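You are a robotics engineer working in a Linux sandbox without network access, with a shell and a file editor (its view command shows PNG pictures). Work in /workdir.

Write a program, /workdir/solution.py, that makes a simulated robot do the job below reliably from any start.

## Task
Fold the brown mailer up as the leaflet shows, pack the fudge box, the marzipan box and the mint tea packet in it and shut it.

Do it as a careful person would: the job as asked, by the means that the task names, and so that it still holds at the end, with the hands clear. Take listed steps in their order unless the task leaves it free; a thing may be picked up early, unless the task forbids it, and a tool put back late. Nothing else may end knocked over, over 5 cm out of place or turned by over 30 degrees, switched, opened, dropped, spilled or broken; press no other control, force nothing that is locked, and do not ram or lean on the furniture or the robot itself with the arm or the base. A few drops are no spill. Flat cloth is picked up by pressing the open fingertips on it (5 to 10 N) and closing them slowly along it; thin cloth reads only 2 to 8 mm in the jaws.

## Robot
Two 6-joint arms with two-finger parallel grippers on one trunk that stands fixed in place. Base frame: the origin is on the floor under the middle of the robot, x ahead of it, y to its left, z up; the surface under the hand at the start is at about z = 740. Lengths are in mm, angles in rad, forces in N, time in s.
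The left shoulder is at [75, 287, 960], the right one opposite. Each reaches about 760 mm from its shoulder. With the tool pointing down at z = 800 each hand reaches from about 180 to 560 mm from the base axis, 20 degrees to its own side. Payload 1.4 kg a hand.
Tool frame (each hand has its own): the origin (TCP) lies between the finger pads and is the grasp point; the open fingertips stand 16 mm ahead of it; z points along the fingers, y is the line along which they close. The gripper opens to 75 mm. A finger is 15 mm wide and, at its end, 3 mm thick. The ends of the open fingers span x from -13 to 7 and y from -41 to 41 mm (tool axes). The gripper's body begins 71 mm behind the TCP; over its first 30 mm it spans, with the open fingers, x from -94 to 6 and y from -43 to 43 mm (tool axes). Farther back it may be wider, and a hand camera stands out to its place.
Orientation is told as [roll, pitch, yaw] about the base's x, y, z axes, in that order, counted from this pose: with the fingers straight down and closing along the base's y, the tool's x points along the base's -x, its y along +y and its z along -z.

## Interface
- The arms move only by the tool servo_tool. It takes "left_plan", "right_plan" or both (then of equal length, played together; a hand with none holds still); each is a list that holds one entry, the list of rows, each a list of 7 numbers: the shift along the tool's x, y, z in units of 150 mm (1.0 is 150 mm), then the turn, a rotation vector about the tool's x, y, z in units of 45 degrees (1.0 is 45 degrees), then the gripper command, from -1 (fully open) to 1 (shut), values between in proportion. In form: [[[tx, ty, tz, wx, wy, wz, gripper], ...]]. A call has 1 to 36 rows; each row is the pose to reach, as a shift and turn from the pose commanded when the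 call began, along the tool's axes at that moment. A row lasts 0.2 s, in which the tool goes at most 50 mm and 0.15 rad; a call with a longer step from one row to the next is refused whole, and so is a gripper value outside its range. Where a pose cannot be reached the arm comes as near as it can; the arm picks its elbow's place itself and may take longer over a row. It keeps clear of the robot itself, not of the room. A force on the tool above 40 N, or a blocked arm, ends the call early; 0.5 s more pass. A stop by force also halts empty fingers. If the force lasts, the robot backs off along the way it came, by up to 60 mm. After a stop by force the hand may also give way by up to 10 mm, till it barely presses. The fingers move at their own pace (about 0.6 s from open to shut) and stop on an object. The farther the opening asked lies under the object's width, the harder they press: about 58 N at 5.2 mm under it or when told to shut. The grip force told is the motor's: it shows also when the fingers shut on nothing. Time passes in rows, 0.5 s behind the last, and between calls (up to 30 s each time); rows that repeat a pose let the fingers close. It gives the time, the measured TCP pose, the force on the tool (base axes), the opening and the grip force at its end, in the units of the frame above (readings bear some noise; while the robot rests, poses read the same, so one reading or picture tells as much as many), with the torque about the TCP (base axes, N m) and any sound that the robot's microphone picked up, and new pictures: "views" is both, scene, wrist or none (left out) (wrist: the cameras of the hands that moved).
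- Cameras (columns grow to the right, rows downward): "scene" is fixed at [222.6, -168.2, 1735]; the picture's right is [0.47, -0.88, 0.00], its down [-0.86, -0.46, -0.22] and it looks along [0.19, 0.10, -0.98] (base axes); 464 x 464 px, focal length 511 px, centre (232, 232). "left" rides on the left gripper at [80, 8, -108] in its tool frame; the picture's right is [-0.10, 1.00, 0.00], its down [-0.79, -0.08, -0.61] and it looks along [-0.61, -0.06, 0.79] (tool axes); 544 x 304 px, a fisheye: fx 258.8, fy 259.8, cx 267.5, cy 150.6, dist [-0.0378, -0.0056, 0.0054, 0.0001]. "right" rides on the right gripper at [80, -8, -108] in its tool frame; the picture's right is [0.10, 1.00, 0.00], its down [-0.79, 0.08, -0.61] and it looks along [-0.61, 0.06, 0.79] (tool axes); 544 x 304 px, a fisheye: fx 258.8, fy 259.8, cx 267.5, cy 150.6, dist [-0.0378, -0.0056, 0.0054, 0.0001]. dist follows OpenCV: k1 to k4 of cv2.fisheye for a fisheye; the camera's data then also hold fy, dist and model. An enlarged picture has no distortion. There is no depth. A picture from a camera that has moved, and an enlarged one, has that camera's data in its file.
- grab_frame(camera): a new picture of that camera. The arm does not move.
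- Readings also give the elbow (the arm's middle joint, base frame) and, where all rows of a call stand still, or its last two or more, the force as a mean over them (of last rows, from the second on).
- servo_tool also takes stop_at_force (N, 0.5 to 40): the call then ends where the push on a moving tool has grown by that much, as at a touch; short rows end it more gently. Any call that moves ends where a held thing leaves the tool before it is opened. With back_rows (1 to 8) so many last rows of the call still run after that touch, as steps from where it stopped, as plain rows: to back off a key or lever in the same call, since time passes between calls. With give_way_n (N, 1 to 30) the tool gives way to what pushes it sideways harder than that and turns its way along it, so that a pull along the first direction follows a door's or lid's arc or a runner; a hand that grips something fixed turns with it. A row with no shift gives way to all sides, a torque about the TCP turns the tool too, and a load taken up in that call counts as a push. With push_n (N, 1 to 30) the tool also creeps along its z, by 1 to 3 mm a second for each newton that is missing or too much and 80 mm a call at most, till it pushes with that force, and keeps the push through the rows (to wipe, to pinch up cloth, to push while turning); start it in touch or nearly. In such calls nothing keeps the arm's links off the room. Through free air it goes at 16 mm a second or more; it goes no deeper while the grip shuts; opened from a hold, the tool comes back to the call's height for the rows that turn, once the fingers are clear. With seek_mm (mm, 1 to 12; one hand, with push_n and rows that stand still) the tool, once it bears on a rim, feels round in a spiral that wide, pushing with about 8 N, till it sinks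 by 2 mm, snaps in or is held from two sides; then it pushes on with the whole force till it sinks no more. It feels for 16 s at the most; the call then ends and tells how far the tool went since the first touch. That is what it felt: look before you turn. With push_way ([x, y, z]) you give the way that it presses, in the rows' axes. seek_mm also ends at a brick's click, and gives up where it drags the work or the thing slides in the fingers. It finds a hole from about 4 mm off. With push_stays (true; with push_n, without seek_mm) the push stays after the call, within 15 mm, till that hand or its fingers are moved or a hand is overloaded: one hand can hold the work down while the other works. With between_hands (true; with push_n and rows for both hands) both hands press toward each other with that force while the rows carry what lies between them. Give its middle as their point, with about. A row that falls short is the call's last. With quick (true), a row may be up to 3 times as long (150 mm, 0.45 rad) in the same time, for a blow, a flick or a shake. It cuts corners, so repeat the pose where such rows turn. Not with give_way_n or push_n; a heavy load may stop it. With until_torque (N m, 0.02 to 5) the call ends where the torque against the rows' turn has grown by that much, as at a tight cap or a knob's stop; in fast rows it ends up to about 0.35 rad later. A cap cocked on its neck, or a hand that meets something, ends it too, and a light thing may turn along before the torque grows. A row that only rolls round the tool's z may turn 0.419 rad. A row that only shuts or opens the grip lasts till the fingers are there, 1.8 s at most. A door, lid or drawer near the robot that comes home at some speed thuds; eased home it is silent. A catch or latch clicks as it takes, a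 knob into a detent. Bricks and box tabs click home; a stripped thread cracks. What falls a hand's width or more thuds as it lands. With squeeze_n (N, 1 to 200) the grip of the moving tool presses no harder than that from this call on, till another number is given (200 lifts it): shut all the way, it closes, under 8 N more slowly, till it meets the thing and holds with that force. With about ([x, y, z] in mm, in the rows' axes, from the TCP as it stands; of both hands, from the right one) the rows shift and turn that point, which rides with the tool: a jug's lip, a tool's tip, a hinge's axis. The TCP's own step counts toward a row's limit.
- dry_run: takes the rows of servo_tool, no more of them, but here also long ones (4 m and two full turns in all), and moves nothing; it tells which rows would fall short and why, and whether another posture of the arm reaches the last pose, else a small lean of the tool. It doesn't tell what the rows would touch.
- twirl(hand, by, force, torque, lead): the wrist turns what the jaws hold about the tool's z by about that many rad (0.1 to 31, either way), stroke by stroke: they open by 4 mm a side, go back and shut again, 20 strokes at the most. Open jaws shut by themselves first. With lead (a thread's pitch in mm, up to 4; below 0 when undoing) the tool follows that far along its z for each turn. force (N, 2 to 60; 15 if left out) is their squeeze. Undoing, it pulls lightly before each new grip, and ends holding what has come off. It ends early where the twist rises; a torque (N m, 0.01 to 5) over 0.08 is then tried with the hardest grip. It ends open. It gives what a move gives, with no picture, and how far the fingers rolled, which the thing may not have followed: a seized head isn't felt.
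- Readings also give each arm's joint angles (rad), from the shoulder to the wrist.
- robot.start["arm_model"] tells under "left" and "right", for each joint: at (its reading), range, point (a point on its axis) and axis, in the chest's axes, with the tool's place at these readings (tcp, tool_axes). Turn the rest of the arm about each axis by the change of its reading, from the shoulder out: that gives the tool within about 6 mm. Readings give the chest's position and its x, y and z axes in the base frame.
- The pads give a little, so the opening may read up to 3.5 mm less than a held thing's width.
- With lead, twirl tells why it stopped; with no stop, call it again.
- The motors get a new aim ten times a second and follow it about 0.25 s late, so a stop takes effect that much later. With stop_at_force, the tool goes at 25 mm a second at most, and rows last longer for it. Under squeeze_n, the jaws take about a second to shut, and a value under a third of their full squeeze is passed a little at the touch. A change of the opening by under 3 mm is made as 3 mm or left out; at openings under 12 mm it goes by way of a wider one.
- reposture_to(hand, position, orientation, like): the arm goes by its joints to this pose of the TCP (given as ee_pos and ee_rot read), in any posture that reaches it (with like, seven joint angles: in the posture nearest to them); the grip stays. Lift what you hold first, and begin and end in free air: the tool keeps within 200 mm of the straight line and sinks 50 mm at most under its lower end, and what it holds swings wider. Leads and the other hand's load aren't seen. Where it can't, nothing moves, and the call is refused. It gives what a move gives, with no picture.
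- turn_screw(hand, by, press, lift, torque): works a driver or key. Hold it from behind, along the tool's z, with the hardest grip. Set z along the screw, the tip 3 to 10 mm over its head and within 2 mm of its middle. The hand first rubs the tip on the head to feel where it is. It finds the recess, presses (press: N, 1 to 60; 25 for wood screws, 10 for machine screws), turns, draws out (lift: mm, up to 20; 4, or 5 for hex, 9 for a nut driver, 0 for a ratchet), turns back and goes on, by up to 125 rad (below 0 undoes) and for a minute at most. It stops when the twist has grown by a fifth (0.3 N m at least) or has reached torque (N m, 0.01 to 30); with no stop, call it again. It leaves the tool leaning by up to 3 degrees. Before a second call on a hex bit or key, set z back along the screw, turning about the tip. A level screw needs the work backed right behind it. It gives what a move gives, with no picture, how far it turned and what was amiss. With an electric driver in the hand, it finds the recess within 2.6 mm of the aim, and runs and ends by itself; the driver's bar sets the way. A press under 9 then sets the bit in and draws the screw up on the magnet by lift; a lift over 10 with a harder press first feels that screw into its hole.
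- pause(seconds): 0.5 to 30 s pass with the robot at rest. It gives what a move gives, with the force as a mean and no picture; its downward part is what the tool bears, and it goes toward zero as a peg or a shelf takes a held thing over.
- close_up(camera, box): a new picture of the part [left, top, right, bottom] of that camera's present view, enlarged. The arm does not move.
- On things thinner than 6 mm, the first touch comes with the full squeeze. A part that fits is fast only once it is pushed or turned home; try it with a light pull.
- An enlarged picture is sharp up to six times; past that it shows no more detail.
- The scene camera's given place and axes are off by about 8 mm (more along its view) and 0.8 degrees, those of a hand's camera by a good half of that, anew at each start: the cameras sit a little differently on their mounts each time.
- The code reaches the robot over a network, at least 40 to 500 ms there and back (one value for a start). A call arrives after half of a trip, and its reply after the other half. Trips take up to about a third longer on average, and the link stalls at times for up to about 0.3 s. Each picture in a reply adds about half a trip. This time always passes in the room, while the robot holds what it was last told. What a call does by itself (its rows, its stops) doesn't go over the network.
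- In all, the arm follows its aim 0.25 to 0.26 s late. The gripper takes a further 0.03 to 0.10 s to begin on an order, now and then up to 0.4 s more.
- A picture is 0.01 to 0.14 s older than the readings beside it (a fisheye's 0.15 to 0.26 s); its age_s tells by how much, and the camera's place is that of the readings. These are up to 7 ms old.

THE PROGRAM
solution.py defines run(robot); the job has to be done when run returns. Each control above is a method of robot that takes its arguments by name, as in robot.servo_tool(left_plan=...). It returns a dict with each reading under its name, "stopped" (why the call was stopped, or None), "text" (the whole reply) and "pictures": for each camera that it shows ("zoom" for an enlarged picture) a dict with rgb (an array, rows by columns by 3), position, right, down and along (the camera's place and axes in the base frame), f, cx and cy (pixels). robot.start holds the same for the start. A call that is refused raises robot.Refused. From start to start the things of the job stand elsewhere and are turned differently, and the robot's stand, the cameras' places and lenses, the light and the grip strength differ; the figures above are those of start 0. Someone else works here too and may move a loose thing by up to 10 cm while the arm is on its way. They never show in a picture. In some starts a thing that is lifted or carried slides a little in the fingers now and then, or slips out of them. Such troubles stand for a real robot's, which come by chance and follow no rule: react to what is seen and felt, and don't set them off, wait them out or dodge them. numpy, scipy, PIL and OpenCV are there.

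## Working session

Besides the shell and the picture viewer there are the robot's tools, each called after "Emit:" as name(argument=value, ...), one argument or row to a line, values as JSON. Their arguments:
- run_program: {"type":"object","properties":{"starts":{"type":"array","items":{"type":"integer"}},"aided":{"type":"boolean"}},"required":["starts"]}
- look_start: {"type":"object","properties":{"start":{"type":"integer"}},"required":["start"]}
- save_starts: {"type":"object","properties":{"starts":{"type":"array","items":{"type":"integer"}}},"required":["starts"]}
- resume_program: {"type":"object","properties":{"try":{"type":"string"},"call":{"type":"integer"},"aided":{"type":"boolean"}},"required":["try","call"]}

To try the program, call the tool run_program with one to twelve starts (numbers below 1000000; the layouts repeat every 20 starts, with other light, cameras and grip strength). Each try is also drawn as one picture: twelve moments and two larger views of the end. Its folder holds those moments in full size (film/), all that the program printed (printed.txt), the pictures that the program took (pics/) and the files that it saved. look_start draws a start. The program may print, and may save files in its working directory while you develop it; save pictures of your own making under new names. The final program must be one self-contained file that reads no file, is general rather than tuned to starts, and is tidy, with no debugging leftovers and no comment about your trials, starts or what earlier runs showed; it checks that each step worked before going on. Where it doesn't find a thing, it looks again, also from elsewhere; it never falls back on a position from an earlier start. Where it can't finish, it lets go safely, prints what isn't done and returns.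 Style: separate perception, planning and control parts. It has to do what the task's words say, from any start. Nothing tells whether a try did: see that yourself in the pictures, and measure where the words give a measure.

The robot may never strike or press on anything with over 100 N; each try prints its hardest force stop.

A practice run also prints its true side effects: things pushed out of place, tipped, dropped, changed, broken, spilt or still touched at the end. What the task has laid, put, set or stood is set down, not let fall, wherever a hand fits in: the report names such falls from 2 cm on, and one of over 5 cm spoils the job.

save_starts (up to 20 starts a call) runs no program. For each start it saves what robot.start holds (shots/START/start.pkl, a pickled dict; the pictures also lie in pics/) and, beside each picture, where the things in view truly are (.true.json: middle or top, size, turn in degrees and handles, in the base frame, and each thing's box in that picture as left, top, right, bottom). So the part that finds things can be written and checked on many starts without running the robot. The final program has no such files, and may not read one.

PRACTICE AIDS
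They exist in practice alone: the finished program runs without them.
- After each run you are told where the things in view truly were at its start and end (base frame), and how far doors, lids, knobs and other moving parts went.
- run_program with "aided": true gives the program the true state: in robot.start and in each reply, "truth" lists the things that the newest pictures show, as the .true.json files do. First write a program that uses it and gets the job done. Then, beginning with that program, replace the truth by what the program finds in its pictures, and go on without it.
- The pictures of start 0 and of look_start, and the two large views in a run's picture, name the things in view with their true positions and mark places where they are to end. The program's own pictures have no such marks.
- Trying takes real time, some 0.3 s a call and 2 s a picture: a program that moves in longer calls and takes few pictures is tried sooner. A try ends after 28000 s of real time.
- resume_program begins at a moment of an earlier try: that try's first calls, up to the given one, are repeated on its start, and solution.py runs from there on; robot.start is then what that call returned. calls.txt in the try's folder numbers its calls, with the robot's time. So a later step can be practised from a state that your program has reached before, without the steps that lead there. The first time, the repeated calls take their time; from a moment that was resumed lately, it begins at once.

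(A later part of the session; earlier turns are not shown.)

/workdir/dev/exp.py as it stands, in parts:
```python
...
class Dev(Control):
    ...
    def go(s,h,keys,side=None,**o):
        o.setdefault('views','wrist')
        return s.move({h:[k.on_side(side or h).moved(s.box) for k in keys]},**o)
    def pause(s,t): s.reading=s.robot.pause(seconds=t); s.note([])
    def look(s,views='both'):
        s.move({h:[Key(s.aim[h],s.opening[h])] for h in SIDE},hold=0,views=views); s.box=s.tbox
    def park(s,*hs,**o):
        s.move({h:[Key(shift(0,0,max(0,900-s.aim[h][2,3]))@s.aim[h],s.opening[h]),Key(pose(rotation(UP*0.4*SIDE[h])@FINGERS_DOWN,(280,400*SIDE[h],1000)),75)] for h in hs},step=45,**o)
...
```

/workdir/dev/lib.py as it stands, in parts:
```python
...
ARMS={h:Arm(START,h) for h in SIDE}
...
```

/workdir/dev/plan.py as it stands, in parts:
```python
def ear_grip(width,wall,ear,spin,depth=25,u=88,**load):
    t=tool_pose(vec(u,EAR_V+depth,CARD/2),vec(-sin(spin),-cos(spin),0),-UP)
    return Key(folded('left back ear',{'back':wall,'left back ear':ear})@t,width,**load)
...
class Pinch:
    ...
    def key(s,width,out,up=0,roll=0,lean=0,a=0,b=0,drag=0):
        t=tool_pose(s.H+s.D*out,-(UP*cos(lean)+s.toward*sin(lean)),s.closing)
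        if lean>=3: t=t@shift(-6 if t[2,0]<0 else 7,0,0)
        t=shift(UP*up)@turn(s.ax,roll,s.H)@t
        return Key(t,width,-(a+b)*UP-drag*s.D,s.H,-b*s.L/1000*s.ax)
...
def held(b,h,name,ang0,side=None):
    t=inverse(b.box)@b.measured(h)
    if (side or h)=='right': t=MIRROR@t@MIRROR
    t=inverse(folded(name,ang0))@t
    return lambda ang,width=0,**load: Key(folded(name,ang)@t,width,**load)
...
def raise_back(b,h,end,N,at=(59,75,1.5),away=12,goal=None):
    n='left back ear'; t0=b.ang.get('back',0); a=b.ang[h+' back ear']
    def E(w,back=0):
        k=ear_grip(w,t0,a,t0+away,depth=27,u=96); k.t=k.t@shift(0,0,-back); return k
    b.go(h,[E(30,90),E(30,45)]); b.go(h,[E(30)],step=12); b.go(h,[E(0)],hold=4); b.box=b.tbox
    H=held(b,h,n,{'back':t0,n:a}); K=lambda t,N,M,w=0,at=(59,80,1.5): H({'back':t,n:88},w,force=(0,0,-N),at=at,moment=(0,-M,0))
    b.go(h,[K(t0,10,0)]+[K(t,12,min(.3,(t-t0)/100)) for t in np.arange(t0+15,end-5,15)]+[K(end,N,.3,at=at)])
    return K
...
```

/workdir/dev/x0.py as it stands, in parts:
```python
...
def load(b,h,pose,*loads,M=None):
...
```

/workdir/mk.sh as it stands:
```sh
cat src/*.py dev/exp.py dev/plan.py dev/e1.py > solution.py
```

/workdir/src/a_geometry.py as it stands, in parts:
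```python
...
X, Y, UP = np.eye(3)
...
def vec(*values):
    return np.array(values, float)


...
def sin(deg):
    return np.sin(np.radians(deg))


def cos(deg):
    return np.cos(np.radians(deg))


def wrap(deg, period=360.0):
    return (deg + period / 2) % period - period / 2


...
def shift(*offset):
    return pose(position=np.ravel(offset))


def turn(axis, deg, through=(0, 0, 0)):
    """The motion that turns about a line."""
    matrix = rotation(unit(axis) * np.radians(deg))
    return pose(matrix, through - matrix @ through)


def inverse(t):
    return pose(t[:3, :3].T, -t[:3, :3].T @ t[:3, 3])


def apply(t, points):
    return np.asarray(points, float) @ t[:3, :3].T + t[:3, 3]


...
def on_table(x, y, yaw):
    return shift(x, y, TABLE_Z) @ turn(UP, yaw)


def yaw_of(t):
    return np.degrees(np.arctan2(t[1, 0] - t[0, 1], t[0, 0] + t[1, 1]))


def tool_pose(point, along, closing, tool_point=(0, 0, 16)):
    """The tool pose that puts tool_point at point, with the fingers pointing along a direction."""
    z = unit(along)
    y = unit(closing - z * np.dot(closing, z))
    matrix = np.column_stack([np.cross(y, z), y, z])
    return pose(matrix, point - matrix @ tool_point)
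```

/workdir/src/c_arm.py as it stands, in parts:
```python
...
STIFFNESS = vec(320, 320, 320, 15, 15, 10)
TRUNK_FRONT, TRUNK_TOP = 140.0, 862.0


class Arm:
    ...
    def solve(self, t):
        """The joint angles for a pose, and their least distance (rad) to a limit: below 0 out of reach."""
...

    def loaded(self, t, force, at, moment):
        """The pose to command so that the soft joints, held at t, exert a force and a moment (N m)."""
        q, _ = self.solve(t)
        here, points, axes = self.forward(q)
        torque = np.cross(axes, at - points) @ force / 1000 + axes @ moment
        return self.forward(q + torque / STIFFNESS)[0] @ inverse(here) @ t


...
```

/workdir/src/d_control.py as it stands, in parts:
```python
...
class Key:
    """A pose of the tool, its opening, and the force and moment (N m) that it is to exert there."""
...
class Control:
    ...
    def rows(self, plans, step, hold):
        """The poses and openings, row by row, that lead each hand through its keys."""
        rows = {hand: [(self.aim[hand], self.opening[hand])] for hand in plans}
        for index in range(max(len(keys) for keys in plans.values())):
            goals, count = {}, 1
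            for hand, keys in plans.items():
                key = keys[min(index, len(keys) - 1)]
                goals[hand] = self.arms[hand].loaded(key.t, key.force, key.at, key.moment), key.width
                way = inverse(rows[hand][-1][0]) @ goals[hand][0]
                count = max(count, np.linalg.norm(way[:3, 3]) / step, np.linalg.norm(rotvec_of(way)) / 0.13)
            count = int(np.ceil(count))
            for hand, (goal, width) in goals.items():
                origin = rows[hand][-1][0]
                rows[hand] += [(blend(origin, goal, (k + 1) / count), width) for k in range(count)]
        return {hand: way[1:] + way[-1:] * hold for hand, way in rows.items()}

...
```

```bash
cd /workdir && cat dev/exp.py dev/plan.py dev/e1.py dev/lib.py; cat lg
```

```text
import pickle,glob,traceback,time
np.set_printoptions(precision=1,suppress=True,linewidth=200)
LOG=open('log.txt','w')
def log(*a): print(*a,file=LOG); LOG.flush()
def tname(n):
    n=n.replace('brown mailer ','').replace('outer wall','outer').replace('inner wall','inner').replace('wall top','top').replace('lid wing','wing').replace('tuck flap','flap').replace(' wall','')
    return n
def abbr(n): return n.replace('left ','L').replace('right ','R').replace('front ear','fe').replace('back ear','be').replace('outer','out').replace('inner','in')
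class Dev(Control):
    def __init__(s,robot):
        Control.__init__(s,robot); s.ang={}; s.rec=[]; s.states=[]; s.tbox=None; s.items={}; s.truth(robot.start); s.box=s.tbox
        if robot.start['clock']>0.5:
            best=None
            for f in sorted(glob.glob('/workdir/runs/*/state2.pkl'))[::-1][:80]:
                for st in pickle.load(open(f,'rb')):
                    d=abs(st['clock']-robot.start['clock'])*3+sum(np.abs(vec(*robot.start[h+'_ee_pos'])-st[h]).sum() for h in SIDE)
                    if best is None or d<best[0]: best=(d,st,f)
            if best:
                log('resume',round(best[0],1),best[2][14:18])
                if best[0]<3:
                    st=best[1]; s.aim=dict(st['aim']); s.opening=dict(st['opening']); s.box=st['box']; s.ang={**st['ang'],**s.ang}; s.items={**st['items'],**s.items}
                    if s.tbox is None: s.tbox=st['tbox']
    def truth(s,r):
        o=[]
        for t in r.get('truth',[]):
            if t['name']=='brown mailer':
                s.tbox=on_table(*t['centre'][:2],t['yaw']+90); o.append('M%s%.0f t%s'%(vec(*t['centre']),t['yaw']+90,t['tilt']))
            elif 'now' in t and 'mailer' in t['name']:
                n=tname(t['name']); old=s.ang.get(n,0); s.ang[n]=t['now']
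                if abs(t['now']-old)>1.5: o.append('%s=%.0f'%(abbr(n),t['now']))
            elif t['name'] in('fudge box','marzipan box','mint tea packet'): s.items[t['name'].split()[0]]=t
        return ' '.join(sorted(o))
    def save(s):
        r=s.reading; s.states.append(dict(clock=r['clock'],left=vec(*r['left_ee_pos']),right=vec(*r['right_ee_pos']),aim=dict(s.aim),opening=dict(s.opening),box=s.box,tbox=s.tbox,ang=dict(s.ang),items=dict(s.items)))
        pickle.dump(s.states,open('state2.pkl','wb'))
    def tip(s,h,p=(0,0,16)): return apply(inverse(s.box)@s.measured(h),p)
    def note(s,hands,tag=''):
        r=s.reading; s.rec.append(r); t='#%.1f %s '%(r['clock'],tag); Q=s.box[:3,:3].T
        for h in hands: t+='%s%s r%.0f F%s w%.0f/%.0f '%(h[0].upper(),s.tip(h).round(),np.degrees(np.linalg.norm(rotvec_of(inverse(s.aim[h])@s.measured(h)))),(Q@s.force(h)).round(),s.width(h),r[h+'_finger_force'])
        ex={k[:20]:str(v)[:90] for k,v in r.items() if not any(k.endswith(e) for e in ('so far','stopped','text','clock','_pos','_rot','_force','_torque','_width','angles','_elbow','z of','position','axes','truth','pictures','mean force'))}
        log(t,(r['stopped'] or '')[:75],s.truth(r),ex or ''); s.save()
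    def call(s,rows,**o):
        ok=Control.call(s,rows,**o); s.note(rows)
        if any('out of reach' in k for k in s.reading): raise RuntimeError('short')
        return ok
    def go(s,h,keys,side=None,**o):
        o.setdefault('views','wrist')
        return s.move({h:[k.on_side(side or h).moved(s.box) for k in keys]},**o)
    def pause(s,t): s.reading=s.robot.pause(seconds=t); s.note([])
    def look(s,views='both'):
        s.move({h:[Key(s.aim[h],s.opening[h])] for h in SIDE},hold=0,views=views); s.box=s.tbox
    def park(s,*hs,**o):
        s.move({h:[Key(shift(0,0,max(0,900-s.aim[h][2,3]))@s.aim[h],s.opening[h]),Key(pose(rotation(UP*0.4*SIDE[h])@FINGERS_DOWN,(280,400*SIDE[h],1000)),75)] for h in hs},step=45,**o)
def run(robot):
    b=Dev(robot)
    try: main(b)
    except Exception: log(traceback.format_exc()[-250:])
    pickle.dump((robot.start,b.rec),open('rec.pkl','wb'))

def ear_grip(width,wall,ear,spin,depth=25,u=88,**load):
    t=tool_pose(vec(u,EAR_V+depth,CARD/2),vec(-sin(spin),-cos(spin),0),-UP)
    return Key(folded('left back ear',{'back':wall,'left back ear':ear})@t,width,**load)
PRESS=lambda n,m=0: dict(force=(0,0,-n),at=(59,75,1.5),moment=(0,-m,0))
class Pinch:
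    def __init__(s,crease,outward,closing,toward,length):
        s.H=vec(*crease,CARD); s.D=vec(*outward,0); s.closing=vec(*closing,0); s.toward=vec(*toward,0); s.L=length; s.ax=np.cross(s.D,UP)
    def key(s,width,out,up=0,roll=0,lean=0,a=0,b=0,drag=0):
        t=tool_pose(s.H+s.D*out,-(UP*cos(lean)+s.toward*sin(lean)),s.closing)
        if lean>=3: t=t@shift(-6 if t[2,0]<0 else 7,0,0)
        t=shift(UP*up)@turn(s.ax,roll,s.H)@t
        return Key(t,width,-(a+b)*UP-drag*s.D,s.H,-b*s.L/1000*s.ax)
def pinch(b,h,P,top,lk,N=25,hold=15,gap=6):
    L=P.L; s0=L+gap-37.5; w=L+4; s1=L-w/2
    b.go(h,[P.key(75,s0,60,-2.5)]); b.go(h,[P.key(75,s0,10,-2.5)],step=20)
    b.go(h,[P.key(75,s0,0,-2.5),P.key(75,s0,-3,-2.5,a=14,b=6)],step=5)
    b.go(h,[P.key(w,s1,-3,-2.5,a=20,b=4,drag=6)],hold=2)
    K=lambda t,w:P.key(w,s1,-3,t-2.5,lk*max(0,t-8),a=N,b=-min(3,t/5))
    b.go(h,[K(4,w),K(8,w-3),K(12,w-3),K(16,w-6)],step=6)
    b.go(h,[K(t,w-9) for t in np.arange(20,top+1,5)],step=6,hold=hold)
    b.go(h,[P.key(75,s1,8,top-7,lk*(top-13)),P.key(75,s1,15,top-17,lk*(top-23))])
EARP=Pinch((92,EAR_V),(0,1),(0,1),(-1,0),54)
def held(b,h,name,ang0,side=None):
    t=inverse(b.box)@b.measured(h)
    if (side or h)=='right': t=MIRROR@t@MIRROR
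    t=inverse(folded(name,ang0))@t
    return lambda ang,width=0,**load: Key(folded(name,ang)@t,width,**load)
def finger_cloud(width):
    zs=np.arange(16,-58,-2.); P=[]
    for z in zs:
        x0=np.interp(-z,[-16,17,38,57],[-7,-38,-55,-95]); th=np.interp(-z,[-16,17,38,60],[2.5,7,14,24])
        for x in np.linspace(x0,6,int((6-x0)/3)+2):
            P+=[(x,s*(width/2+y),z) for s in (1,-1) for y in (0,th)]
    return np.array(P)
def inside(name,P):
    o=PANELS[name].outline; e=np.roll(o,-1,0)-o; e/=np.linalg.norm(e,axis=1)[:,None]
    d=P[:,None,:2]-o
    return (e[:,0]*d[...,1]-e[:,1]*d[...,0]).min(1)
def attitude(yaw=0,near=0,out=0):
    """Fingers down, turned by yaw, then leaning towards the robot and to the left."""
    up=unit(vec(-np.tan(np.radians(near)),np.tan(np.radians(out)),1)); ax=np.cross(UP,up)
    return (rotation(unit(ax)*np.arccos(up[2])) if up[2]<1 else np.eye(3))@rotation(UP*np.radians(yaw))@FINGERS_DOWN
def push(name,angles,spot,R,width=0,gap=0,point=(0,0,16),**load):
    F=folded(name,angles); t=pose(R,apply(F,(*spot,0))-R@vec(*point))
    P=apply(inverse(F)@t,finger_cloud(width)); m=inside(name,P)>0
    return Key(shift(-F[:3,2]*((P[m,2].max() if m.any() else 0)+gap))@t,width,**load)
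def ear_path(which,ang,top=155):
    n='left %s ear'%which; out=[]
    for a in (-15,0,25,50,75,100,120,140,top):
        A={**ang,n:a}
        if which=='front': k=push(n,A,(-96,EAR_V+34),attitude(-80,0,30))
        else: k=push(n,A,(93,EAR_V+np.interp(a,[0,90],[44,34])),attitude(np.interp(a,[40,120],[-15,-75]),np.interp(a,[0,50,75,150],[10,42,42,30]),np.interp(a,[50,120],[45,30])))
        out.append((k,A))
    return out
def chain_path(ang):
    out=[]
    for o,t,i,near,lean,w in ((20,8,7,10,45,0),(32,13,11,15,40,0),(45,18,15,20,30,0),(58,23,20,28,20,20),(70,28,25,30,10,55),(82,34,30,32,0,58),(90,42,38,32,0,58),(87,55,50,32,0,56),(87,70,65,32,0,45),(90,80,80,32,0,25)):
        A={**ang,'left outer':o,'left top':t,'left inner':i}
        R=attitude(0,near,lean); out.append((Key(pose(R,apply(folded('left inner',A),(-5,INNER_V+38,0))-R@vec(4,-w/2-(2.5 if o+t+i<170 else 1),16)),w),A))
    return out
def slide(b,h,goal,N=12):
    K=lambda z,**l: Key(tool_pose(vec(0,0,z),-UP,Y),75,**l)
    b.go(h,[K(70)]); b.go(h,[K(12)],step=20); b.go(h,[K(3),K(2,force=(0,0,-N))],step=5)
    t=inverse(b.box)@b.measured(h); d=goal[:3,3]-b.box[:3,3]; f=unit(d)*N*.5
    b.move({h:[Key(blend(b.box,goal,s)@t,75,f-N*UP) for s in (0.05,1)]},step=12,views='wrist')
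    b.box=goal; b.go(h,[K(3),K(70)]); b.box=b.tbox
def side_grip(b,h,sp):
    E=lambda w,a,d=25,up=0: ear_grip(w,0,a,sp,d,90).moved(shift(0,0,up))
    b.go(h,[E(46,42,up=60).moved(shift(0,35,0)),E(46,42,up=8).moved(shift(0,40,0))])
    b.go(h,[E(46,42,up=7)],step=12)
    b.go(h,[E(30,42,up=3),E(15,42,28),E(0,42,30)],hold=3); b.box=b.tbox
def fold_back_ear(b,h,sp=-15):
    n='left back ear'
    pinch(b,h,EARP,40,0.8); b.box=b.tbox; side_grip(b,h,sp)
    H=held(b,h,n,{n:42}); K=lambda a,N,M,w=0: H({n:a},w,force=(0,0,-N),at=(90,EAR_V,0),moment=(M,0,0))
    b.go(h,[K(60,5,.03),K(90,8,.06),K(120,8,.1),K(140,8,.12)],hold=25)
    b.go(h,[K(110,6,.04),K(84,3,0)]); b.go(h,[K(84,0,0,30),K(84,0,0,30).moved(shift(0,0,70))]); b.box=b.tbox
def raise_back(b,h,end,N,at=(59,75,1.5),away=12,goal=None):
    n='left back ear'; t0=b.ang.get('back',0); a=b.ang[h+' back ear']
    def E(w,back=0):
        k=ear_grip(w,t0,a,t0+away,depth=27,u=96); k.t=k.t@shift(0,0,-back); return k
    b.go(h,[E(30,90),E(30,45)]); b.go(h,[E(30)],step=12); b.go(h,[E(0)],hold=4); b.box=b.tbox
    H=held(b,h,n,{'back':t0,n:a}); K=lambda t,N,M,w=0,at=(59,80,1.5): H({'back':t,n:88},w,force=(0,0,-N),at=at,moment=(0,-M,0))
    b.go(h,[K(t0,10,0)]+[K(t,12,min(.3,(t-t0)/100)) for t in np.arange(t0+15,end-5,15)]+[K(end,N,.3,at=at)])
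    return K
FRONTP=Pinch((-BASE_U,50),(-1,0),(1,0),(0,1),62)
def front_grip(width,wall,spin,depth=30,v=50,**load):
    t=tool_pose(vec(-BASE_U-depth,v,CARD/2),vec(cos(spin),-sin(spin),0),UP)
    return Key(folded('front',{'front':wall})@t,width,**load)
def press_key(u,v,z,N=0,out=28,near=0,w=60):
    R=attitude(-90,near,out); return Key(pose(R,vec(u,v,CARD+z)-R@vec(6,0,16)),w,force=(0,0,-N),at=(u,v,CARD))
def press(b,h,u,v,N=25,**k):
    b.go(h,[press_key(u,v+30,120,**k),press_key(u,v,40,**k)],views='none',step=40); b.go(h,[press_key(u,v,10,**k)],step=15,views='none')
    b.go(h,[press_key(u,v,0,**k),press_key(u,v,-1,N,**k)],step=4,views='none')
def unpress(b,h,u,v,**k): b.go(h,[press_key(u,v,5,**k),press_key(u,v+10,50,**k),press_key(u,v+60,130,**k)],views='none')
def stroke_key(name,A,edge,R,depth,width,push=0,T=0,outer=1,corner=None):
    """Pad of the outer finger against a panel's edge or face."""
    F=folded(name,A); E=apply(F,(*edge,0)); along=F[:3,:3]@PANELS[name].outward; n=F[:3,2]
    tip=E+depth*(R[:,2] if R[:,2]@n<0 else -along)
    cx=(6 if R[2,0]<0 else -7) if corner is None else corner
    return Key(pose(R,tip-R@vec(cx,outer*width/2,16)),width,force=-push*along+T*n,at=tip)
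def lift_edge(b,h,name,edge,R,w,push,outer=1):
    D=PANELS[name].outward; K=lambda o,z,f=(0,0,0): Key(stroke_key(name,{},edge,R,0,w,outer=outer).moved(shift(D*o+UP*z)).t,w,force=f,at=(*edge,0))
    b.go(h,[K(30,120),K(9,30)],step=40); b.go(h,[K(9,10),K(9,-1,-4*UP)],step=5)
    k=K(0,0); pt=apply(inverse(k.t),(*edge,0)); m=lambda: b.tip(h,pt*vec(1,SIDE[h],1))*vec(1,SIDE[h],1)
    z0=m()[2]+0.12*(b.force(h)[2]-3)
    b.go(h,[K(3,z0,-5*UP),K(0,z0,-push*D-7*UP)],step=6)
    off=D*((m()-vec(*edge,0))@D)+z0*UP; log('offset',off); return shift(off)
def ear_stroke():
    n='left back ear'; out=[]
    for a,lean,d,p,T in ((0,9,0,11,0),(4,9,0,11,.5),(8,9,0,11,1),(12,10,0,11,1),(16,12,0,11,1),(20,15,0,11,1.5),(25,20,0,10,1.5),(30,25,0,9,1.5),(37,30,3,6,2),(45,33,10,3,2),(55,33,15,1,2),(70,28,16,0,2),(90,22,16,0,2.5),(110,18,16,0,3),(130,15,16,0,3),(148,15,16,0,3.5)):
        out.append(stroke_key(n,{n:a},(86,144),attitude(np.interp(a,[10,45],[12,0]),10,lean),d,40,p,T))
    return out
def ear_sweep(a0):
    n='left back ear'; out=[]; d0=(54*sin(a0)-3)/cos(30)
    for a,lean,d,p,T in ((a0,30,d0,0,0),(a0+5,30,d0,3,.5),(37,32,d0,4,1.5),(50,33,d0,3,2),(62,30,14,1,2),(75,26,15,0,2),(90,22,16,0,2.5),(110,18,16,0,3),(130,15,16,0,3),(148,15,16,0,3.5)):
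        out.append(stroke_key(n,{n:a},(86,144),attitude(0,10,lean),d,40,p,T))
    return out
def front_sweep(a0,v=60):
    out=[]; d0=62*sin(a0)-4
    for a,near,d,p,T in ((a0,10,d0,0,0),(a0+5,10,d0,4,1),(40,12,d0,5,2.5),(52,12,d0,4,3),(65,12,15,2,3.5),(78,10,15,0,4.5),(92,5,15,0,5),(110,0,15,0,6),(130,0,15,0,7),(150,0,15,0,8)):
        out.append(stroke_key('front',{'front':a},(FRONT_EDGE_U,v),attitude(-90,near,np.interp(a,[30,90],[15,28])),d,32,p,T,outer=-1))
    return out
def wall_grip(width,wall,v=25,depth=28,spin=28,**load):
    t=tool_pose(vec(-BASE_U-depth,v,CARD/2),vec(cos(spin),-sin(spin),0),UP)
    return Key(folded('front',{'front':wall})@t,width,**load)
def hold_front(b,h,N=25):
    a=b.ang['front']; up=lambda k,d: Key(k.t@shift(0,0,-d),k.width)
    b.go(h,[up(wall_grip(36,a),130),up(wall_grip(36,a),55)],step=40,views='none'); b.go(h,[wall_grip(36,a)],step=15,views='none'); b.go(h,[wall_grip(0,a)],hold=4); b.box=b.tbox
    H=held(b,h,'front',{'front':a}); b.go(h,[H({'front':85},force=(0,0,-N),at=(-59,25,0))],step=5,hold=2); b.box=b.tbox
    return lambda: b.go(h,[H({'front':a}),H({'front':a},36),H({'front':a},36),up(H({'front':a},36),60),up(H({'front':a},36),130)],views='none')
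def front_ear_path(top=152):
    n='left front ear'; out=[]
    for a in (-18,0,25,50,75,100,120,138,top):
        A={'front':85,n:a}; k=push(n,A,(-86,EAR_V+46),attitude(-90,0,42)); k.force=folded(n,A)[:3,2]*np.interp(a,[0,150],[0,4]); out.append(k)
    return out
def main(b):
    b.look()
    for h in SIDE:
        o=OTHER[h]; b.park(h)
        free=hold_front(b,o); K=front_ear_path(); z=K[0].t[:3,2]
        b.go(h,[K[0].moved(shift(-130*z)),K[0]],step=30)
        b.go(h,K[1:3],step=12); b.go(h,K[3:6],step=12); b.go(h,K[6:],step=12,hold=25)
        b.go(h,[K[-3],K[-4].moved(shift(0,10,0)),K[-4].moved(shift(0,40,70))],step=15); free()
    b.look()
import sys,glob,pickle,os
for f in sorted(glob.glob('/workdir/src/*.py')): exec(compile(open(f).read(),f,'exec'),globals())
np.set_printoptions(precision=2,suppress=True,linewidth=200)
START=pickle.load(open('/workdir/shots/5/start.pkl','rb'))
ARMS={h:Arm(START,h) for h in SIDE}
exec(compile(open('/workdir/dev/plan.py').read(),'plan.py','exec'),globals())
def margin(h,keys,box,side=None):
    m=9
    for k in keys:
        k=k.on_side(side or h).moved(box); a=ARMS[h]
        m=min(m,a.solve(k.t)[1],a.solve(a.loaded(k.t,k.force,k.at,k.moment))[1])
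        P=apply(k.t,hand_corners(k.width)); pts=a.forward(a.solve(k.t)[0])[1]
        P=np.vstack([P,pts[3:5]]); r=np.r_[np.zeros(len(P)-2),59,49]
        g=np.hypot(np.maximum(P[:,0]-TRUNK_FRONT,0),np.maximum(P[:,2]-TRUNK_TOP,0))-r
        if g.min()<5: m=min(m,-0.99)
    return m
def rmap(jobs,xs=range(280,401,20),ys=(-60,0,60,120),rs=(-20,0,20)):
    print('x\\y,rot',*['%d,%d'%(y,r) for r in rs for y in ys])
    for x in xs: print(x,*[('| ' if y==ys[0] else '')+'%3d'%np.clip(100*min(margin(j[0],j[1],on_table(x,y,r),*j[2:]) for j in jobs),-99,99) for r in rs for y in ys])
def low(keys): return [int(apply(k.t,hand_corners(k.width))[hand_corners(0)[:,2]<10,2].min()) for k in keys]
def box_cloud(lo,hi):
    g=np.stack(np.meshgrid(*[np.linspace(a,b,int((b-a)/6)+2) for a,b in zip(lo,hi)]),-1).reshape(-1,3)
    return g[((g==lo)|(g==hi)).any(1)]
BODY=np.vstack([box_cloud((-100,-45,-110),(6,45,-71)),box_cloud((70,-28,-142),(100,28,-108)),box_cloud((-80,-35,-200),(-8,35,-110))])
def clear(k,ang,lim=12):
    P=apply(k.t,np.vstack([finger_cloud(k.width),BODY])); o={'table':P[:,2].min()}
    for n in PANELS:
        Q=apply(inverse(folded(n,ang)),P); o[n]=np.hypot(np.maximum(-inside(n,Q),0),np.maximum(abs(Q[:,2]-1.5)-1.5,0)).min()
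    return {n.replace('left ','L').replace('right ','R'):int(d) for n,d in o.items() if d<lim}
#!/bin/bash
d=$(ls -d /workdir/runs/${1}* | tail -1); python3 - $d ${2:-220} <<'P'
import sys,re
d=sys.argv[1]; t=open(d+'/log.txt').read()
calls={}
try:
    for l in open(d+'/calls.txt'):
        w=l.split()
        if len(w)>3 and w[0].isdigit(): calls.setdefault(w[1],w[0])
except Exception: pass
t=re.sub(r' +',' ',t.replace('\n',' ')).replace('[ ','[').replace(' ]',']').replace('. ',' ').replace('.]',']').replace('-0 ','0 ')
for l in t.split('#'):
    m=re.match(r'(\d+\.\d) ',l)
    if m:
        c=min(calls,key=lambda k:abs(float(k)-float(m[1]))) if calls else None
        l=(calls[c] if c else m[1])+l[m.end()-1:]
    if l.strip(): print(l[:int(sys.argv[2])].rstrip())
P
```

```bash
cd /workdir && ls runs | tail -5 && ls runs/044_start5 && ./lg 044 170 | tail -40; cat tmp/v.py; cat tmp/tab.py
```

```text
040_start5
041_start5
042_start5
043_start5
044_start5
calls.txt
film
film.png
log.txt
pics
printed.txt
rec.pkl
solution.py
state2.pkl
resume 0.5 043_
78 L[22 119 131] r1 F[0 0 -3] w40/0 R[-55 -88 119] r1 F[0 0 -4] w32/0 M[365 26 741]-7 t0
79 L[-129 359 243] r1 F[-5 -2 -3] w75/0 M[365 26 741]-7 t0
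80 R[-79 -57 71] r2 F[-2 -4 1] w36/0 M[365 26 741]-7 t0
81 R[-67 -30 25] r1 F[-2 -4 3] w36/0 M[365 26 741]-7 t0
82 R[-67 -30 25] r1 F[-2 -4 3] w2/52 M[366 27 742]-8 t0 front=74
83 R[-67 -42 17] r9 F[-3 -2 26] w2/52 M[365 26 742]-8 t0 front=82
84 L[-87 134 24] r1 F[-1 0 3] w0/35 M[365 26 742]-8 t0
85 L[-52 137 28] r2 F[-5 -2 2] w0/35 Lfe=24 M[365 26 742]-8 t0
86 L[-17 87 33] r1 F[-4 1 3] w0/35 Lfe=100 M[365 26 742]-8 t0
87 L[-48 50 28] r1 F[0 0 -2] w0/36 Lfe=164 M[365 26 742]-8 t0
88 L[-16 126 100] r1 F[0 0 -3] w0/35 Lfe=95 M[365 26 742]-8 t0
89 R[-93 -91 133] r0 F[1 0 -3] w36/0 M[365 27 742]-8 t0 front=76
90 R[-23 -434 243] r1 F[-3 1 -2] w75/0 M[365 27 742]-8 t0
91 L[-79 51 73] r1 F[0 0 4] w36/0 M[365 27 742]-8 t0
92 L[-68 26 26] r1 F[-2 3 2] w36/0 M[365 27 742]-8 t0
93 L[-65 25 27] r0 F[-3 3 1] w2/52 M[365 26 742]-8 t0
94 L[-66 30 21] r7 F[-3 2 23] w2/52 M[366 25 742]-8 t0 front=85
95 R[-90 -133 23] r1 F[-2 -3 3] w0/40 M[366 25 742]-8 t0
96 R[-50 -135 29] r1 F[-6 0 3] w0/40 M[366 25 742]-8 t0 Rfe=24
97 R[-18 -87 32] r1 F[-4 -4 3] w0/40 M[366 25 742]-8 t0 Rfe=102
98 R[-48 -54 28] r1 F[2 0 2] w0/40 M[366 25 742]-8 t0 Rfe=164
99 R[-13 -125 101] r1 F[0 2 -3] w0/40 M[366 25 742]-8 t0 Rfe=95
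100 L[-90 86 136] r1 F[0 -1 -4] w36/0 M[366 25 742]-8 t0 front=77
101 L[-91 86 136] r1 F[1 -1 -2] w36/0 R[-14 -125 101] r1 F[0 1 -3] w0/40 M[366 25 742]-8 t0
import sys,glob,pickle,numpy as np,cv2
# v.py [run] cams scale cols idx...   (film = last film frame)
a=sys.argv[1:]; d=sorted(glob.glob('/workdir/runs/'+(a[0] if a[0]!='-' else '')+'*'))[-1]; sc=float(a[2]); cols=int(a[3])
ims=[]
for c in a[1].split(','):
    fs=sorted(glob.glob(d+'/film/*.png')) if c=='film' else sorted(glob.glob(d+'/pics/*_'+c+'.png'))
    for i in (a[4:] or ['-1']):
        if -len(fs)<=int(i)<len(fs):
            im=cv2.imread(fs[int(i)]); im=im[:,120:520] if c=='film' else im
            cv2.putText(im,fs[int(i)].split('/')[-1][:-4],(3,14),0,.5,(0,255,255)); ims.append(cv2.resize(im,None,fx=sc,fy=sc,interpolation=cv2.INTER_AREA if sc<1 else cv2.INTER_CUBIC))
rows=[ims[i:i+cols] for i in range(0,len(ims),cols)]
W=max(sum(i.shape[1] for i in r) for r in rows); out=[]
for r in rows:
    H=max(i.shape[0] for i in r); o=np.zeros((H,W,3),np.uint8); x=0
    for i in r: o[:i.shape[0],x:x+i.shape[1]]=i; x+=i.shape[1]
    out.append(o)
cv2.imwrite('/workdir/tmp/a.png',np.vstack(out))
import json,glob,numpy as np,pickle
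for s in range(20):
    T={}
    for f in glob.glob(f'shots/{s}/pics/*.true.json'):
        for t in json.load(open(f))['things']: T[t['name']]=t
    m=T.get('brown mailer'); st=pickle.load(open(f'shots/{s}/start.pkl','rb'))
    print(s,m['centre'],m['size'],m['yaw'],T.get('brown mailer inside',{}).get('size'),'chest',st['chest position'],'cam',st['pictures']['scene']['position'],st['pictures']['scene']['f'], st['left_ee_pos'],st['right_ee_pos'])
    for n in ['fudge box','marzipan box','mint tea packet']:
        if n in T: print('     ',n,T[n]['centre'],T[n]['size'],T[n]['yaw'])
    print('    others',[ (n,t.get('centre')) for n,t in T.items() if 'mailer' not in n and n not in ['fudge box','marzipan box','mint tea packet']])
```

View /workdir/start0/pics/000_scene.png

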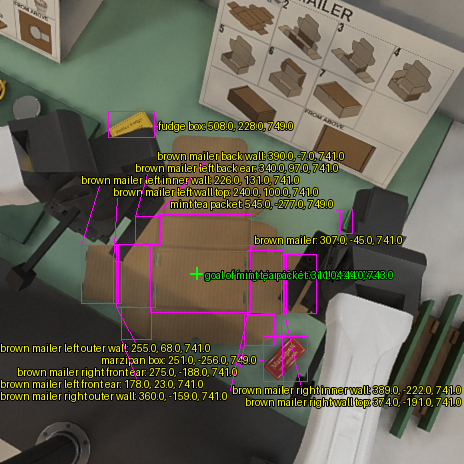

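```bash
cd /workdir && cat > dev/e1.py <<'E'
def main(b):
    b.look(); b.park('right'); h='left'
    up=lambda k,d: Key(k.t@shift(0,0,-d),k.width)
    K=raise_back(b,h,58,12); b.pause(6)
    b.go(h,[K(40,10,.1),K(27,5,0)]); b.go(h,[K(27,0,0,30),K(27,0,0,30),up(K(27,0,0,30),60)]); b.box=b.tbox
    K=raise_back(b,h,92,25,at=(20,85,1.5)); b.pause(1); b.look()
E
sh mk.sh
```

```text
(no output)
```

Emit:
resume_program(
  try="044_start5",
  call=101,
  aided=true,
)

```text
start 5: the program ran to its end; ended at 283 s after 3 calls; force stops 0; side effects: none; picture: runs/045_start5/film.png
truly, at the start (base frame, mm): brown mailer middle [386.0, 24.0, 741.0], turned -97.0 degrees; fudge box middle [598.0, 234.0, 749.0], turned -13.0 degrees; brown mailer inside top [390.0, 23.0, 743.0], turned -97.0 degrees; marzipan box middle [415.0, -254.0, 749.0], turned -15.0 degrees; mint tea packet middle [544.0, -218.0, 749.0], turned 103.0 degrees; waste strainer middle [361.0, 481.0, 765.0], turned -90.0 degrees; waste bowl middle [361.0, 571.0, 780.0], turned -90.0 degrees; brown mailer right inner wall middle [362.0, -169.0, 741.0], turned to 0.0 degrees (shut 90.0, open 0.0); brown mailer right front ear middle [283.0, -80.0, 741.0], turned to -0.0 degrees (shut 90.0, open 0.0); brown mailer right wall top middle [366.0, -135.0, 741.0], turned to 0.0 degrees (shut 90.0, open 0.0); brown mailer right outer wall middle [370.0, -100.0, 741.0], turned to -0.0 degrees (shut 90.0, open 0.0); thumb screw middle [451.0, 481.0, 779.0], turned -90.0 degrees; brown mailer right back ear middle [460.0, -103.0, 741.0], turned to 0.0 degrees (shut 90.0, open 0.0); waste gasket middle [451.0, 571.0, 765.0], turned -90.0 degrees; brown mailer front wall middle [297.0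, 35.0, 741.0], turned to 0.0 degrees (shut 90.0, open 0.0); long slat middle [461.0, -353.0, 770.0], turned -180.0 degrees
truly, at the end (base frame, mm): brown mailer middle [366.0, 25.0, 742.0], turned -98.0 degrees; fudge box middle [598.0, 234.0, 749.0], turned -13.0 degrees; brown mailer inside top [370.0, 24.0, 743.0], turned -98.0 degrees; marzipan box middle [415.0, -254.0, 749.0], turned -15.0 degrees; mint tea packet middle [544.0, -218.0, 749.0], turned 103.0 degrees; brown mailer left back ear middle [467.0, 104.0, 768.0], turned to 86.0 degrees (shut 90.0, open 0.0); brown mailer left lid wing middle [558.0, 105.0, 742.0], turned to 0.1 degrees (shut 90.0, open 0.0); brown mailer left outer wall middle [383.0, 149.0, 742.0], turned to 0.0 degrees (shut 90.0, open 0.0); brown mailer left front ear middle [337.0, 117.0, 777.0], turned to 95.3 degrees (shut 90.0, open 0.0); brown mailer back wall middle [456.0, 13.0, 742.0], turned to -0.0 degrees (shut 90.0, open 0.0); brown mailer left wall top middle [387.0, 183.0, 742.0], turned to 0.1 degrees (shut 90.0, open 0.0); brown mailer lid middle [544.0, 1.0, 742.0], turned to 0.1 degrees (shut 90.0, open 0.0); brown mailer left inner wall middle [392.0, 217.0, 742.0], turned to 0.0 degrees (shut 90.0, open 0.0); brown mailer front wall middle [300.0, 34.0, 772.0], turned to 76.6 degrees (shut 90.0, open 0.0); brown mailer right back ear middle [442.0, -77.0, 768.0], turned to 87.9 degrees (shut 90.0, open 0.0); brown mailer tuck flap middle [628.0, -11.0, 742.0], turned to -0.0 degrees (shut 90.0, open 0.0)
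truly, parts that move: brown mailer right inner wall turns from 90 (shut) to 0 (open) degrees: 0 at the start, 0 to 0 on the way, -0 at the end; brown mailer right front ear turns from 90 (shut) to 0 (open) degrees: -0 at the start, -0 to 163.6 on the way, 95.3 at the end; brown mailer right wall top turns from 90 (shut) to 0 (open) degrees: 0 at the start, 0 to 0 on the way, -0 at the end; brown mailer right outer wall turns from 90 (shut) to 0 (open) degrees: -0 at the start, -0 to 0.2 on the way, 0.2 at the end; brown mailer right back ear turns from 90 (shut) to 0 (open) degrees: 0 at the start, 0 to 87.9 on the way, 87.9 at the end; brown mailer front wall turns from 90 (shut) to 0 (open) degrees: 0 at the start, 0 to 84.9 on the way, 76.6 at the end; brown mailer left back ear turns from 90 (shut) to 0 (open) degrees: 86 at the start, 86 to 86 on the way, 86 at the end; brown mailer left front ear turns from 90 (shut) to 0 (open) degrees: 0.1 at the start, 0.1 to 164.2 on the way, 95.3 at the end
```

```bash
cd /workdir && ./lg "" 170; python3 tmp/v.py - film,left,right 0.9 3
```

```text
resume 0.6 044_
102 L[-91 86 136] r1 F[2 -1 -4] w36/0 R[-14 -126 101] r1 F[-1 1 -3] w0/39 M[366 25 742]-8 t0
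103 R[-24 -433 242] r1 F[-4 2 -2] w75/0 M[366 25 742]-8 t0
104 L[90 95 116] r0 F[-7 2 1] w30/0 M[366 25 742]-8 t0 {'left hand out of rea': 'row 12 (row 12: joint 4 at its end (1 is at the shoulder); short by 5.0 mm and 0.035 rad)
```

View /workdir/tmp/a.png

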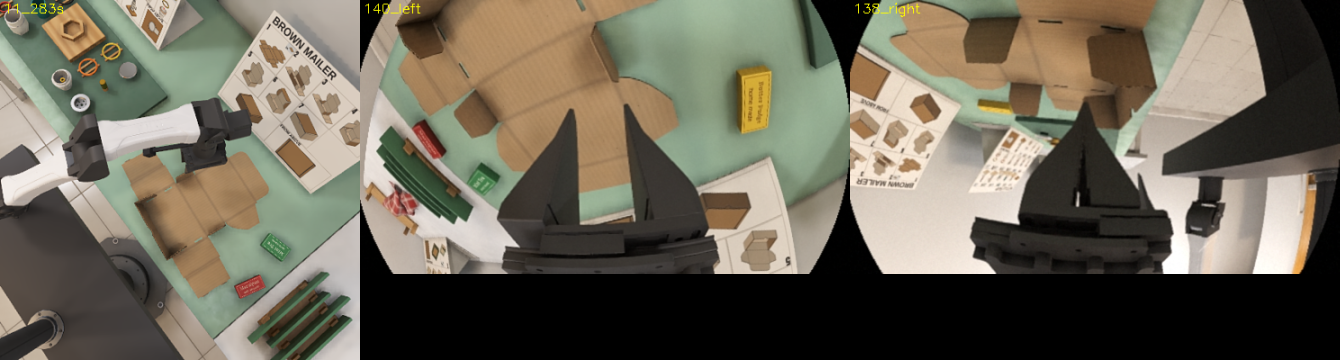

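```bash
cd /workdir && cat > tmp/lay.py <<'E'
exec(open('/workdir/dev/lib.py').read())
import json
LAY={}
for s in range(20):
    T={}
    for f in glob.glob(f'/workdir/shots/{s}/pics/*.true.json'):
        for t in json.load(open(f))['things']: T[t['name']]=t
    m=T['brown mailer']; B=on_table(*m['centre'][:2],m['yaw']+90); LAY[s]=(B,T)
if __name__=='__main__':
  for s,(B,T) in LAY.items():
    o='%2d M %3d %4d %3d '%(s,B[0,3],B[1,3],yaw_of(B))
    for n in ['fudge box','marzipan box','mint tea packet']:
        if n in T:
            p=apply(inverse(B),T[n]['centre']); o+='| %s %3d %4d %4d (u%4d v%4d) '%(n[:2],*T[n]['centre'][:2],wrap(T[n]['yaw'],180),p[0],p[1])
    print(o)
E
python3 tmp/lay.py; python3 - <<'E'
exec(open('/workdir/dev/lib.py').read())
print(ARMS['left'].range, ARMS['left'].home, ARMS['left'].links, ARMS['left'].shoulder, ARMS['left'].wrist_in_tool)
E
```

```text
 0 M 307  -45  25 | fu 508  228  -31 (u 297 v 162) | ma 251 -256  -16 (u-139 v-167) | mi 545 -277  -86 (u 117 v-310) 
 1 M 379   29  13 | fu 516  246  -25 (u 182 v 180) | ma 363 -273   38 (u -83 v-290) | mi 530 -155  -46 (u 105 v-213) 
 2 M 343   41  31 | fu 593  267  -36 (u 330 v  64) | ma 282 -226   26 (u-189 v-197) | mi 597 -202  -40 (u  92 v-339) 
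 3 M 354  169   1 | fu 527  356   62 (u 176 v 183) | ma 283 -158   78 (u -76 v-325) | mi 540  -65  -24 (u 181 v-237) 
 4 M 273  -35  -8 | fu 462  206   31 (u 153 v 264) | ma 268 -323   18 (u  35 v-285) | mi 535 -264   -9 (u 291 v-190) 
 5 M 386   24  -7 | fu 598  234  -13 (u 184 v 234) | ma 415 -254  -15 (u  62 v-272) | mi 544 -218  -77 (u 186 v-220) 
 6 M 379  117  -1 | fu 489  316    2 (u 106 v 200) | ma 330 -158  -39 (u -44 v-275) | mi 574 -136   32 (u 199 v-249) 
 7 M 377  -80 -10 | fu 580  123  -66 (u 164 v 235) | ma 288 -367   -5 (u -37 v-298) | mi 508 -307   89 (u 168 v-200) 
 8 M 378  103  14 | fu 491  356   32 (u 174 v 215) | ma 360 -174  -47 (u -89 v-262) | mi 566  -54  -12 (u 140 v-200) 
 9 M 409  113  -3 | fu 565  299   34 (u 146 v 193) | ma 415 -169  -38 (u  20 v-281) | mi 585 -213  -86 (u 192 v-316) 
10 M 364  125 -29 | fu 589  270   17 (u 122 v 238) | ma 470 -220  -72 (u 264 v-245) | mi 611 -172    5 (u 362 v-133) 
11 M 304    7 -18 | fu 536  249   -6 (u 145 v 301) | ma 294 -283   28 (u  80 v-278) | mi 545 -217  -53 (u 298 v-138) 
12 M 315   97   1 | fu 535  305   60 (u 223 v 204) | ma 308 -214  -78 (u -12 v-310) | mi 496 -128   16 (u 177 v-228) 
13 M 328   97  -7 | fu 485  295   16 (u 131 v 215) | ma 394 -239   25 (u 106 v-325) | mi 445 -132  -24 (u 144 v-213) 
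14 M 377    0  -1 | fu 493  189  -62 (u 112 v 190) | ma 529 -185  -33 (u 155 v-182) | mi 635 -224  -26 (u 261 v-219) 
15 M 287  115 -12 | fu 471  314  -77 (u 138 v 232) | ma 359 -109  -67 (u 116 v-204) | mi 455 -166    0 (u 222 v-239) 
16 M 295    8   0 | fu 430  204  -57 (u 135 v 196) | ma 438 -231   13 (u 143 v-239) | mi 538 -221  -44 (u 243 v-229) 
17 M 408  -32  35 | fu 329  350    2 (u 154 v 358) | ma 629 -128   79 (u 125 v-205) | mi 623 -234    4 (u  60 v-288) 
18 M 300   17 -14 | fu 450  346    5 (u  59 v 356) | ma 438 -219    7 (u 194 v-192) | mi 623 -167   23 (u 359 v -94) 
19 M 313   92  26 | fu 516  329  -89 (u 288 v 119) | ma 465 -176    3 (u  13 v-307) | mi 355 -215   37 (u-101 v-292) 
[[-2.58  3.02]
 [-1.54  2.06]
 [ 0.03  3.05]
 [-1.54  1.54]
 [ 0.03  3.11]
 [-2.06  2.06]] [0.   0.   1.57 1.57 1.57 0.  ] [ 19.98 +40.9j   -0.01+263.99j 245.01 +59.95j   0.05 -73.98j] [ 60.  300.1 919.3] [ -44.04   -0.06 -166.35]
```

```bash
cd /workdir && python3 - <<'E'
exec(open('/workdir/dev/lib.py').read())
a=ARMS['left']
print('max lean away (+x) for left hand, tip at z; rows x, cols y')
for z in (765,820):
  print('z',z,[y for y in (-50,0,50,100,150,200,250)])
  for x in (340,370,400,430,460,490,520,550,580):
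    o=[]
    for y in (-50,0,50,100,150,200,250):
        best=None
        for l in range(-60,60,2):
            if a.solve(tool_pose(vec(x,y,z),vec(sin(l),0,-cos(l)),Y))[1]>0.03: best=l
        o.append(best)
    print(x,o)
E
```

```text
max lean away (+x) for left hand, tip at z; rows x, cols y
z 765 [-50, 0, 50, 100, 150, 200, 250]
340 [58, 58, 58, 58, 58, 58, 52]
370 [58, 58, 58, 58, 58, 58, 58]
400 [58, 58, 58, 58, 58, 58, 58]
430 [58, 58, 58, 58, 58, 58, 58]
460 [58, 58, 58, 58, 58, 58, 58]
490 [58, 58, 58, 58, 58, 58, 58]
520 [58, 58, 58, 58, 58, 58, 58]
550 [58, 58, 58, 58, 58, 58, 58]
580 [58, 58, 58, 58, 58, 58, 58]
z 820 [-50, 0, 50, 100, 150, 200, 250]
340 [58, 58, 58, 58, 58, 58, 54]
370 [58, 58, 58, 58, 58, 58, 58]
400 [58, 58, 58, 58, 58, 58, 58]
430 [58, 58, 58, 58, 58, 58, 58]
460 [58, 58, 58, 58, 58, 58, 58]
490 [58, 58, 58, 58, 58, 58, 58]
520 [58, 58, 58, 58, 58, 58, 58]
550 [58, 58, 58, 58, 58, 58, 58]
580 [58, 58, 58, 58, 58, 58, 58]
```

```bash
cd /workdir && python3 - <<'E'
exec(open('/workdir/dev/lib.py').read())
a=ARMS['left']
for z in (765,820):
  print('z',z,[y for y in (-50,0,50,100,150,200,250)])
  for x in (340,370,400,430,460,490,520,550,580):
    o=[]
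    for y in (-50,0,50,100,150,200,250):
        best=None
        for l in range(60,-60,-2):
            if a.solve(tool_pose(vec(x,y,z),vec(sin(l),0,-cos(l)),Y))[1]>0.03: best=-l
        o.append(best)
    print(x,o)
E
```

```text
z 765 [-50, 0, 50, 100, 150, 200, 250]
340 [16, 24, 30, 34, 36, 38, 40]
370 [8, 18, 24, 28, 30, 32, 34]
400 [2, 10, 18, 22, 26, 28, 28]
430 [-6, 4, 10, 16, 20, 22, 22]
460 [-12, -4, 4, 10, 14, 16, 18]
490 [-18, -10, -4, 2, 6, 10, 12]
520 [-24, -16, -10, -4, 0, 2, 4]
550 [-32, -24, -16, -12, -8, -4, -4]
580 [-38, -30, -22, -18, -14, -12, -10]
z 820 [-50, 0, 50, 100, 150, 200, 250]
340 [12, 20, 24, 28, 32, 32, 34]
370 [6, 14, 20, 24, 26, 28, 28]
400 [-2, 8, 14, 18, 20, 22, 24]
430 [-8, 0, 8, 12, 16, 18, 18]
460 [-16, -6, 2, 6, 10, 12, 14]
490 [-22, -12, -6, 0, 4, 6, 8]
520 [-28, -20, -12, -8, -2, 0, 2]
550 [-34, -26, -18, -14, -10, -6, -6]
580 [-40, -32, -26, -20, -16, -14, -12]
```

```bash
cd /workdir && python3 - <<'E'
import re
s=open('src/c_arm.py').read()
s=s.replace('''    def loaded(self''','''    def eased(self, t):
        """The pose, leant about the fingertips towards the shoulder as far as the reach demands."""
        tip = apply(t, TIP)
        axis = np.cross(UP, self.shoulder - tip)
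        for deg in range(0, 40, 2):
            leant = turn(axis, deg, tip) @ t
            if self.solve(leant)[1] > REACH_MARGIN:
                return leant
        return t

    def loaded(self''').replace('TRUNK_FRONT, TRUNK_TOP = 140.0, 862.0','TRUNK_FRONT, TRUNK_TOP = 140.0, 862.0\nREACH_MARGIN = 0.015\nTIP = vec(0, 0, 16)')
open('src/c_arm.py','w').write(s)
s=open('src/d_control.py').read()
s=s.replace("goals[hand] = self.arms[hand].loaded(key.t, key.force, key.at, key.moment), key.width","arm = self.arms[hand]\n                goals[hand] = arm.eased(arm.loaded(key.t, key.force, key.at, key.moment)), key.width")
open('src/d_control.py','w').write(s)
s=open('dev/plan.py').read()
a=s.index('def raise_back'); e=s.index('FRONTP=')
s=s[:a]+'''def raise_back(b,h,away=8,near=44,N=14):
    n='left back ear'; t0=b.ang.get('back',0); a=b.ang[h+' back ear']; end=min(92,t0+away+near)
    def E(w,back=0):
        k=ear_grip(w,t0,a,t0+away,depth=32,u=92); k.t=k.t@shift(0,0,-back); return k
    b.go(h,[E(30,90),E(30,50)],views='none'); b.go(h,[E(30)],step=12,views='none'); b.go(h,[E(0)],hold=4); b.box=b.tbox
    H=held(b,h,n,{'back':t0,n:a}); K=lambda t,N,M,w=0,at=(59,80,1.5): H({'back':t,n:88},w,force=(0,0,-N),at=at,moment=(0,-M,0))
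    M=lambda t:min(.55,.012*(t-t0))
    b.go(h,[K(t0,10,0)]+[K(t,N,M(t)) for t in np.arange(t0+15,end-5,15)]+[K(end,N,M(end))],hold=2)
    def free():
        r=.62*(end-12); b.go(h,[K((end+r)/2,10,.2),K(r,5,0)],views='none'); k=K(r,0,0,30); b.go(h,[k,k,Key(k.t@shift(0,0,-60),30)]); b.box=b.tbox
    return K,free,end
'''+s[e:]
open('dev/plan.py','w').write(s)
E
cat > dev/e1.py <<'E'
def main(b):
    b.look(); b.park('right'); h='left'
    for i in range(3):
        K,free,end=raise_back(b,h); b.pause(6); free()
    b.look()
E
sh mk.sh
```

```text
(no output)
```

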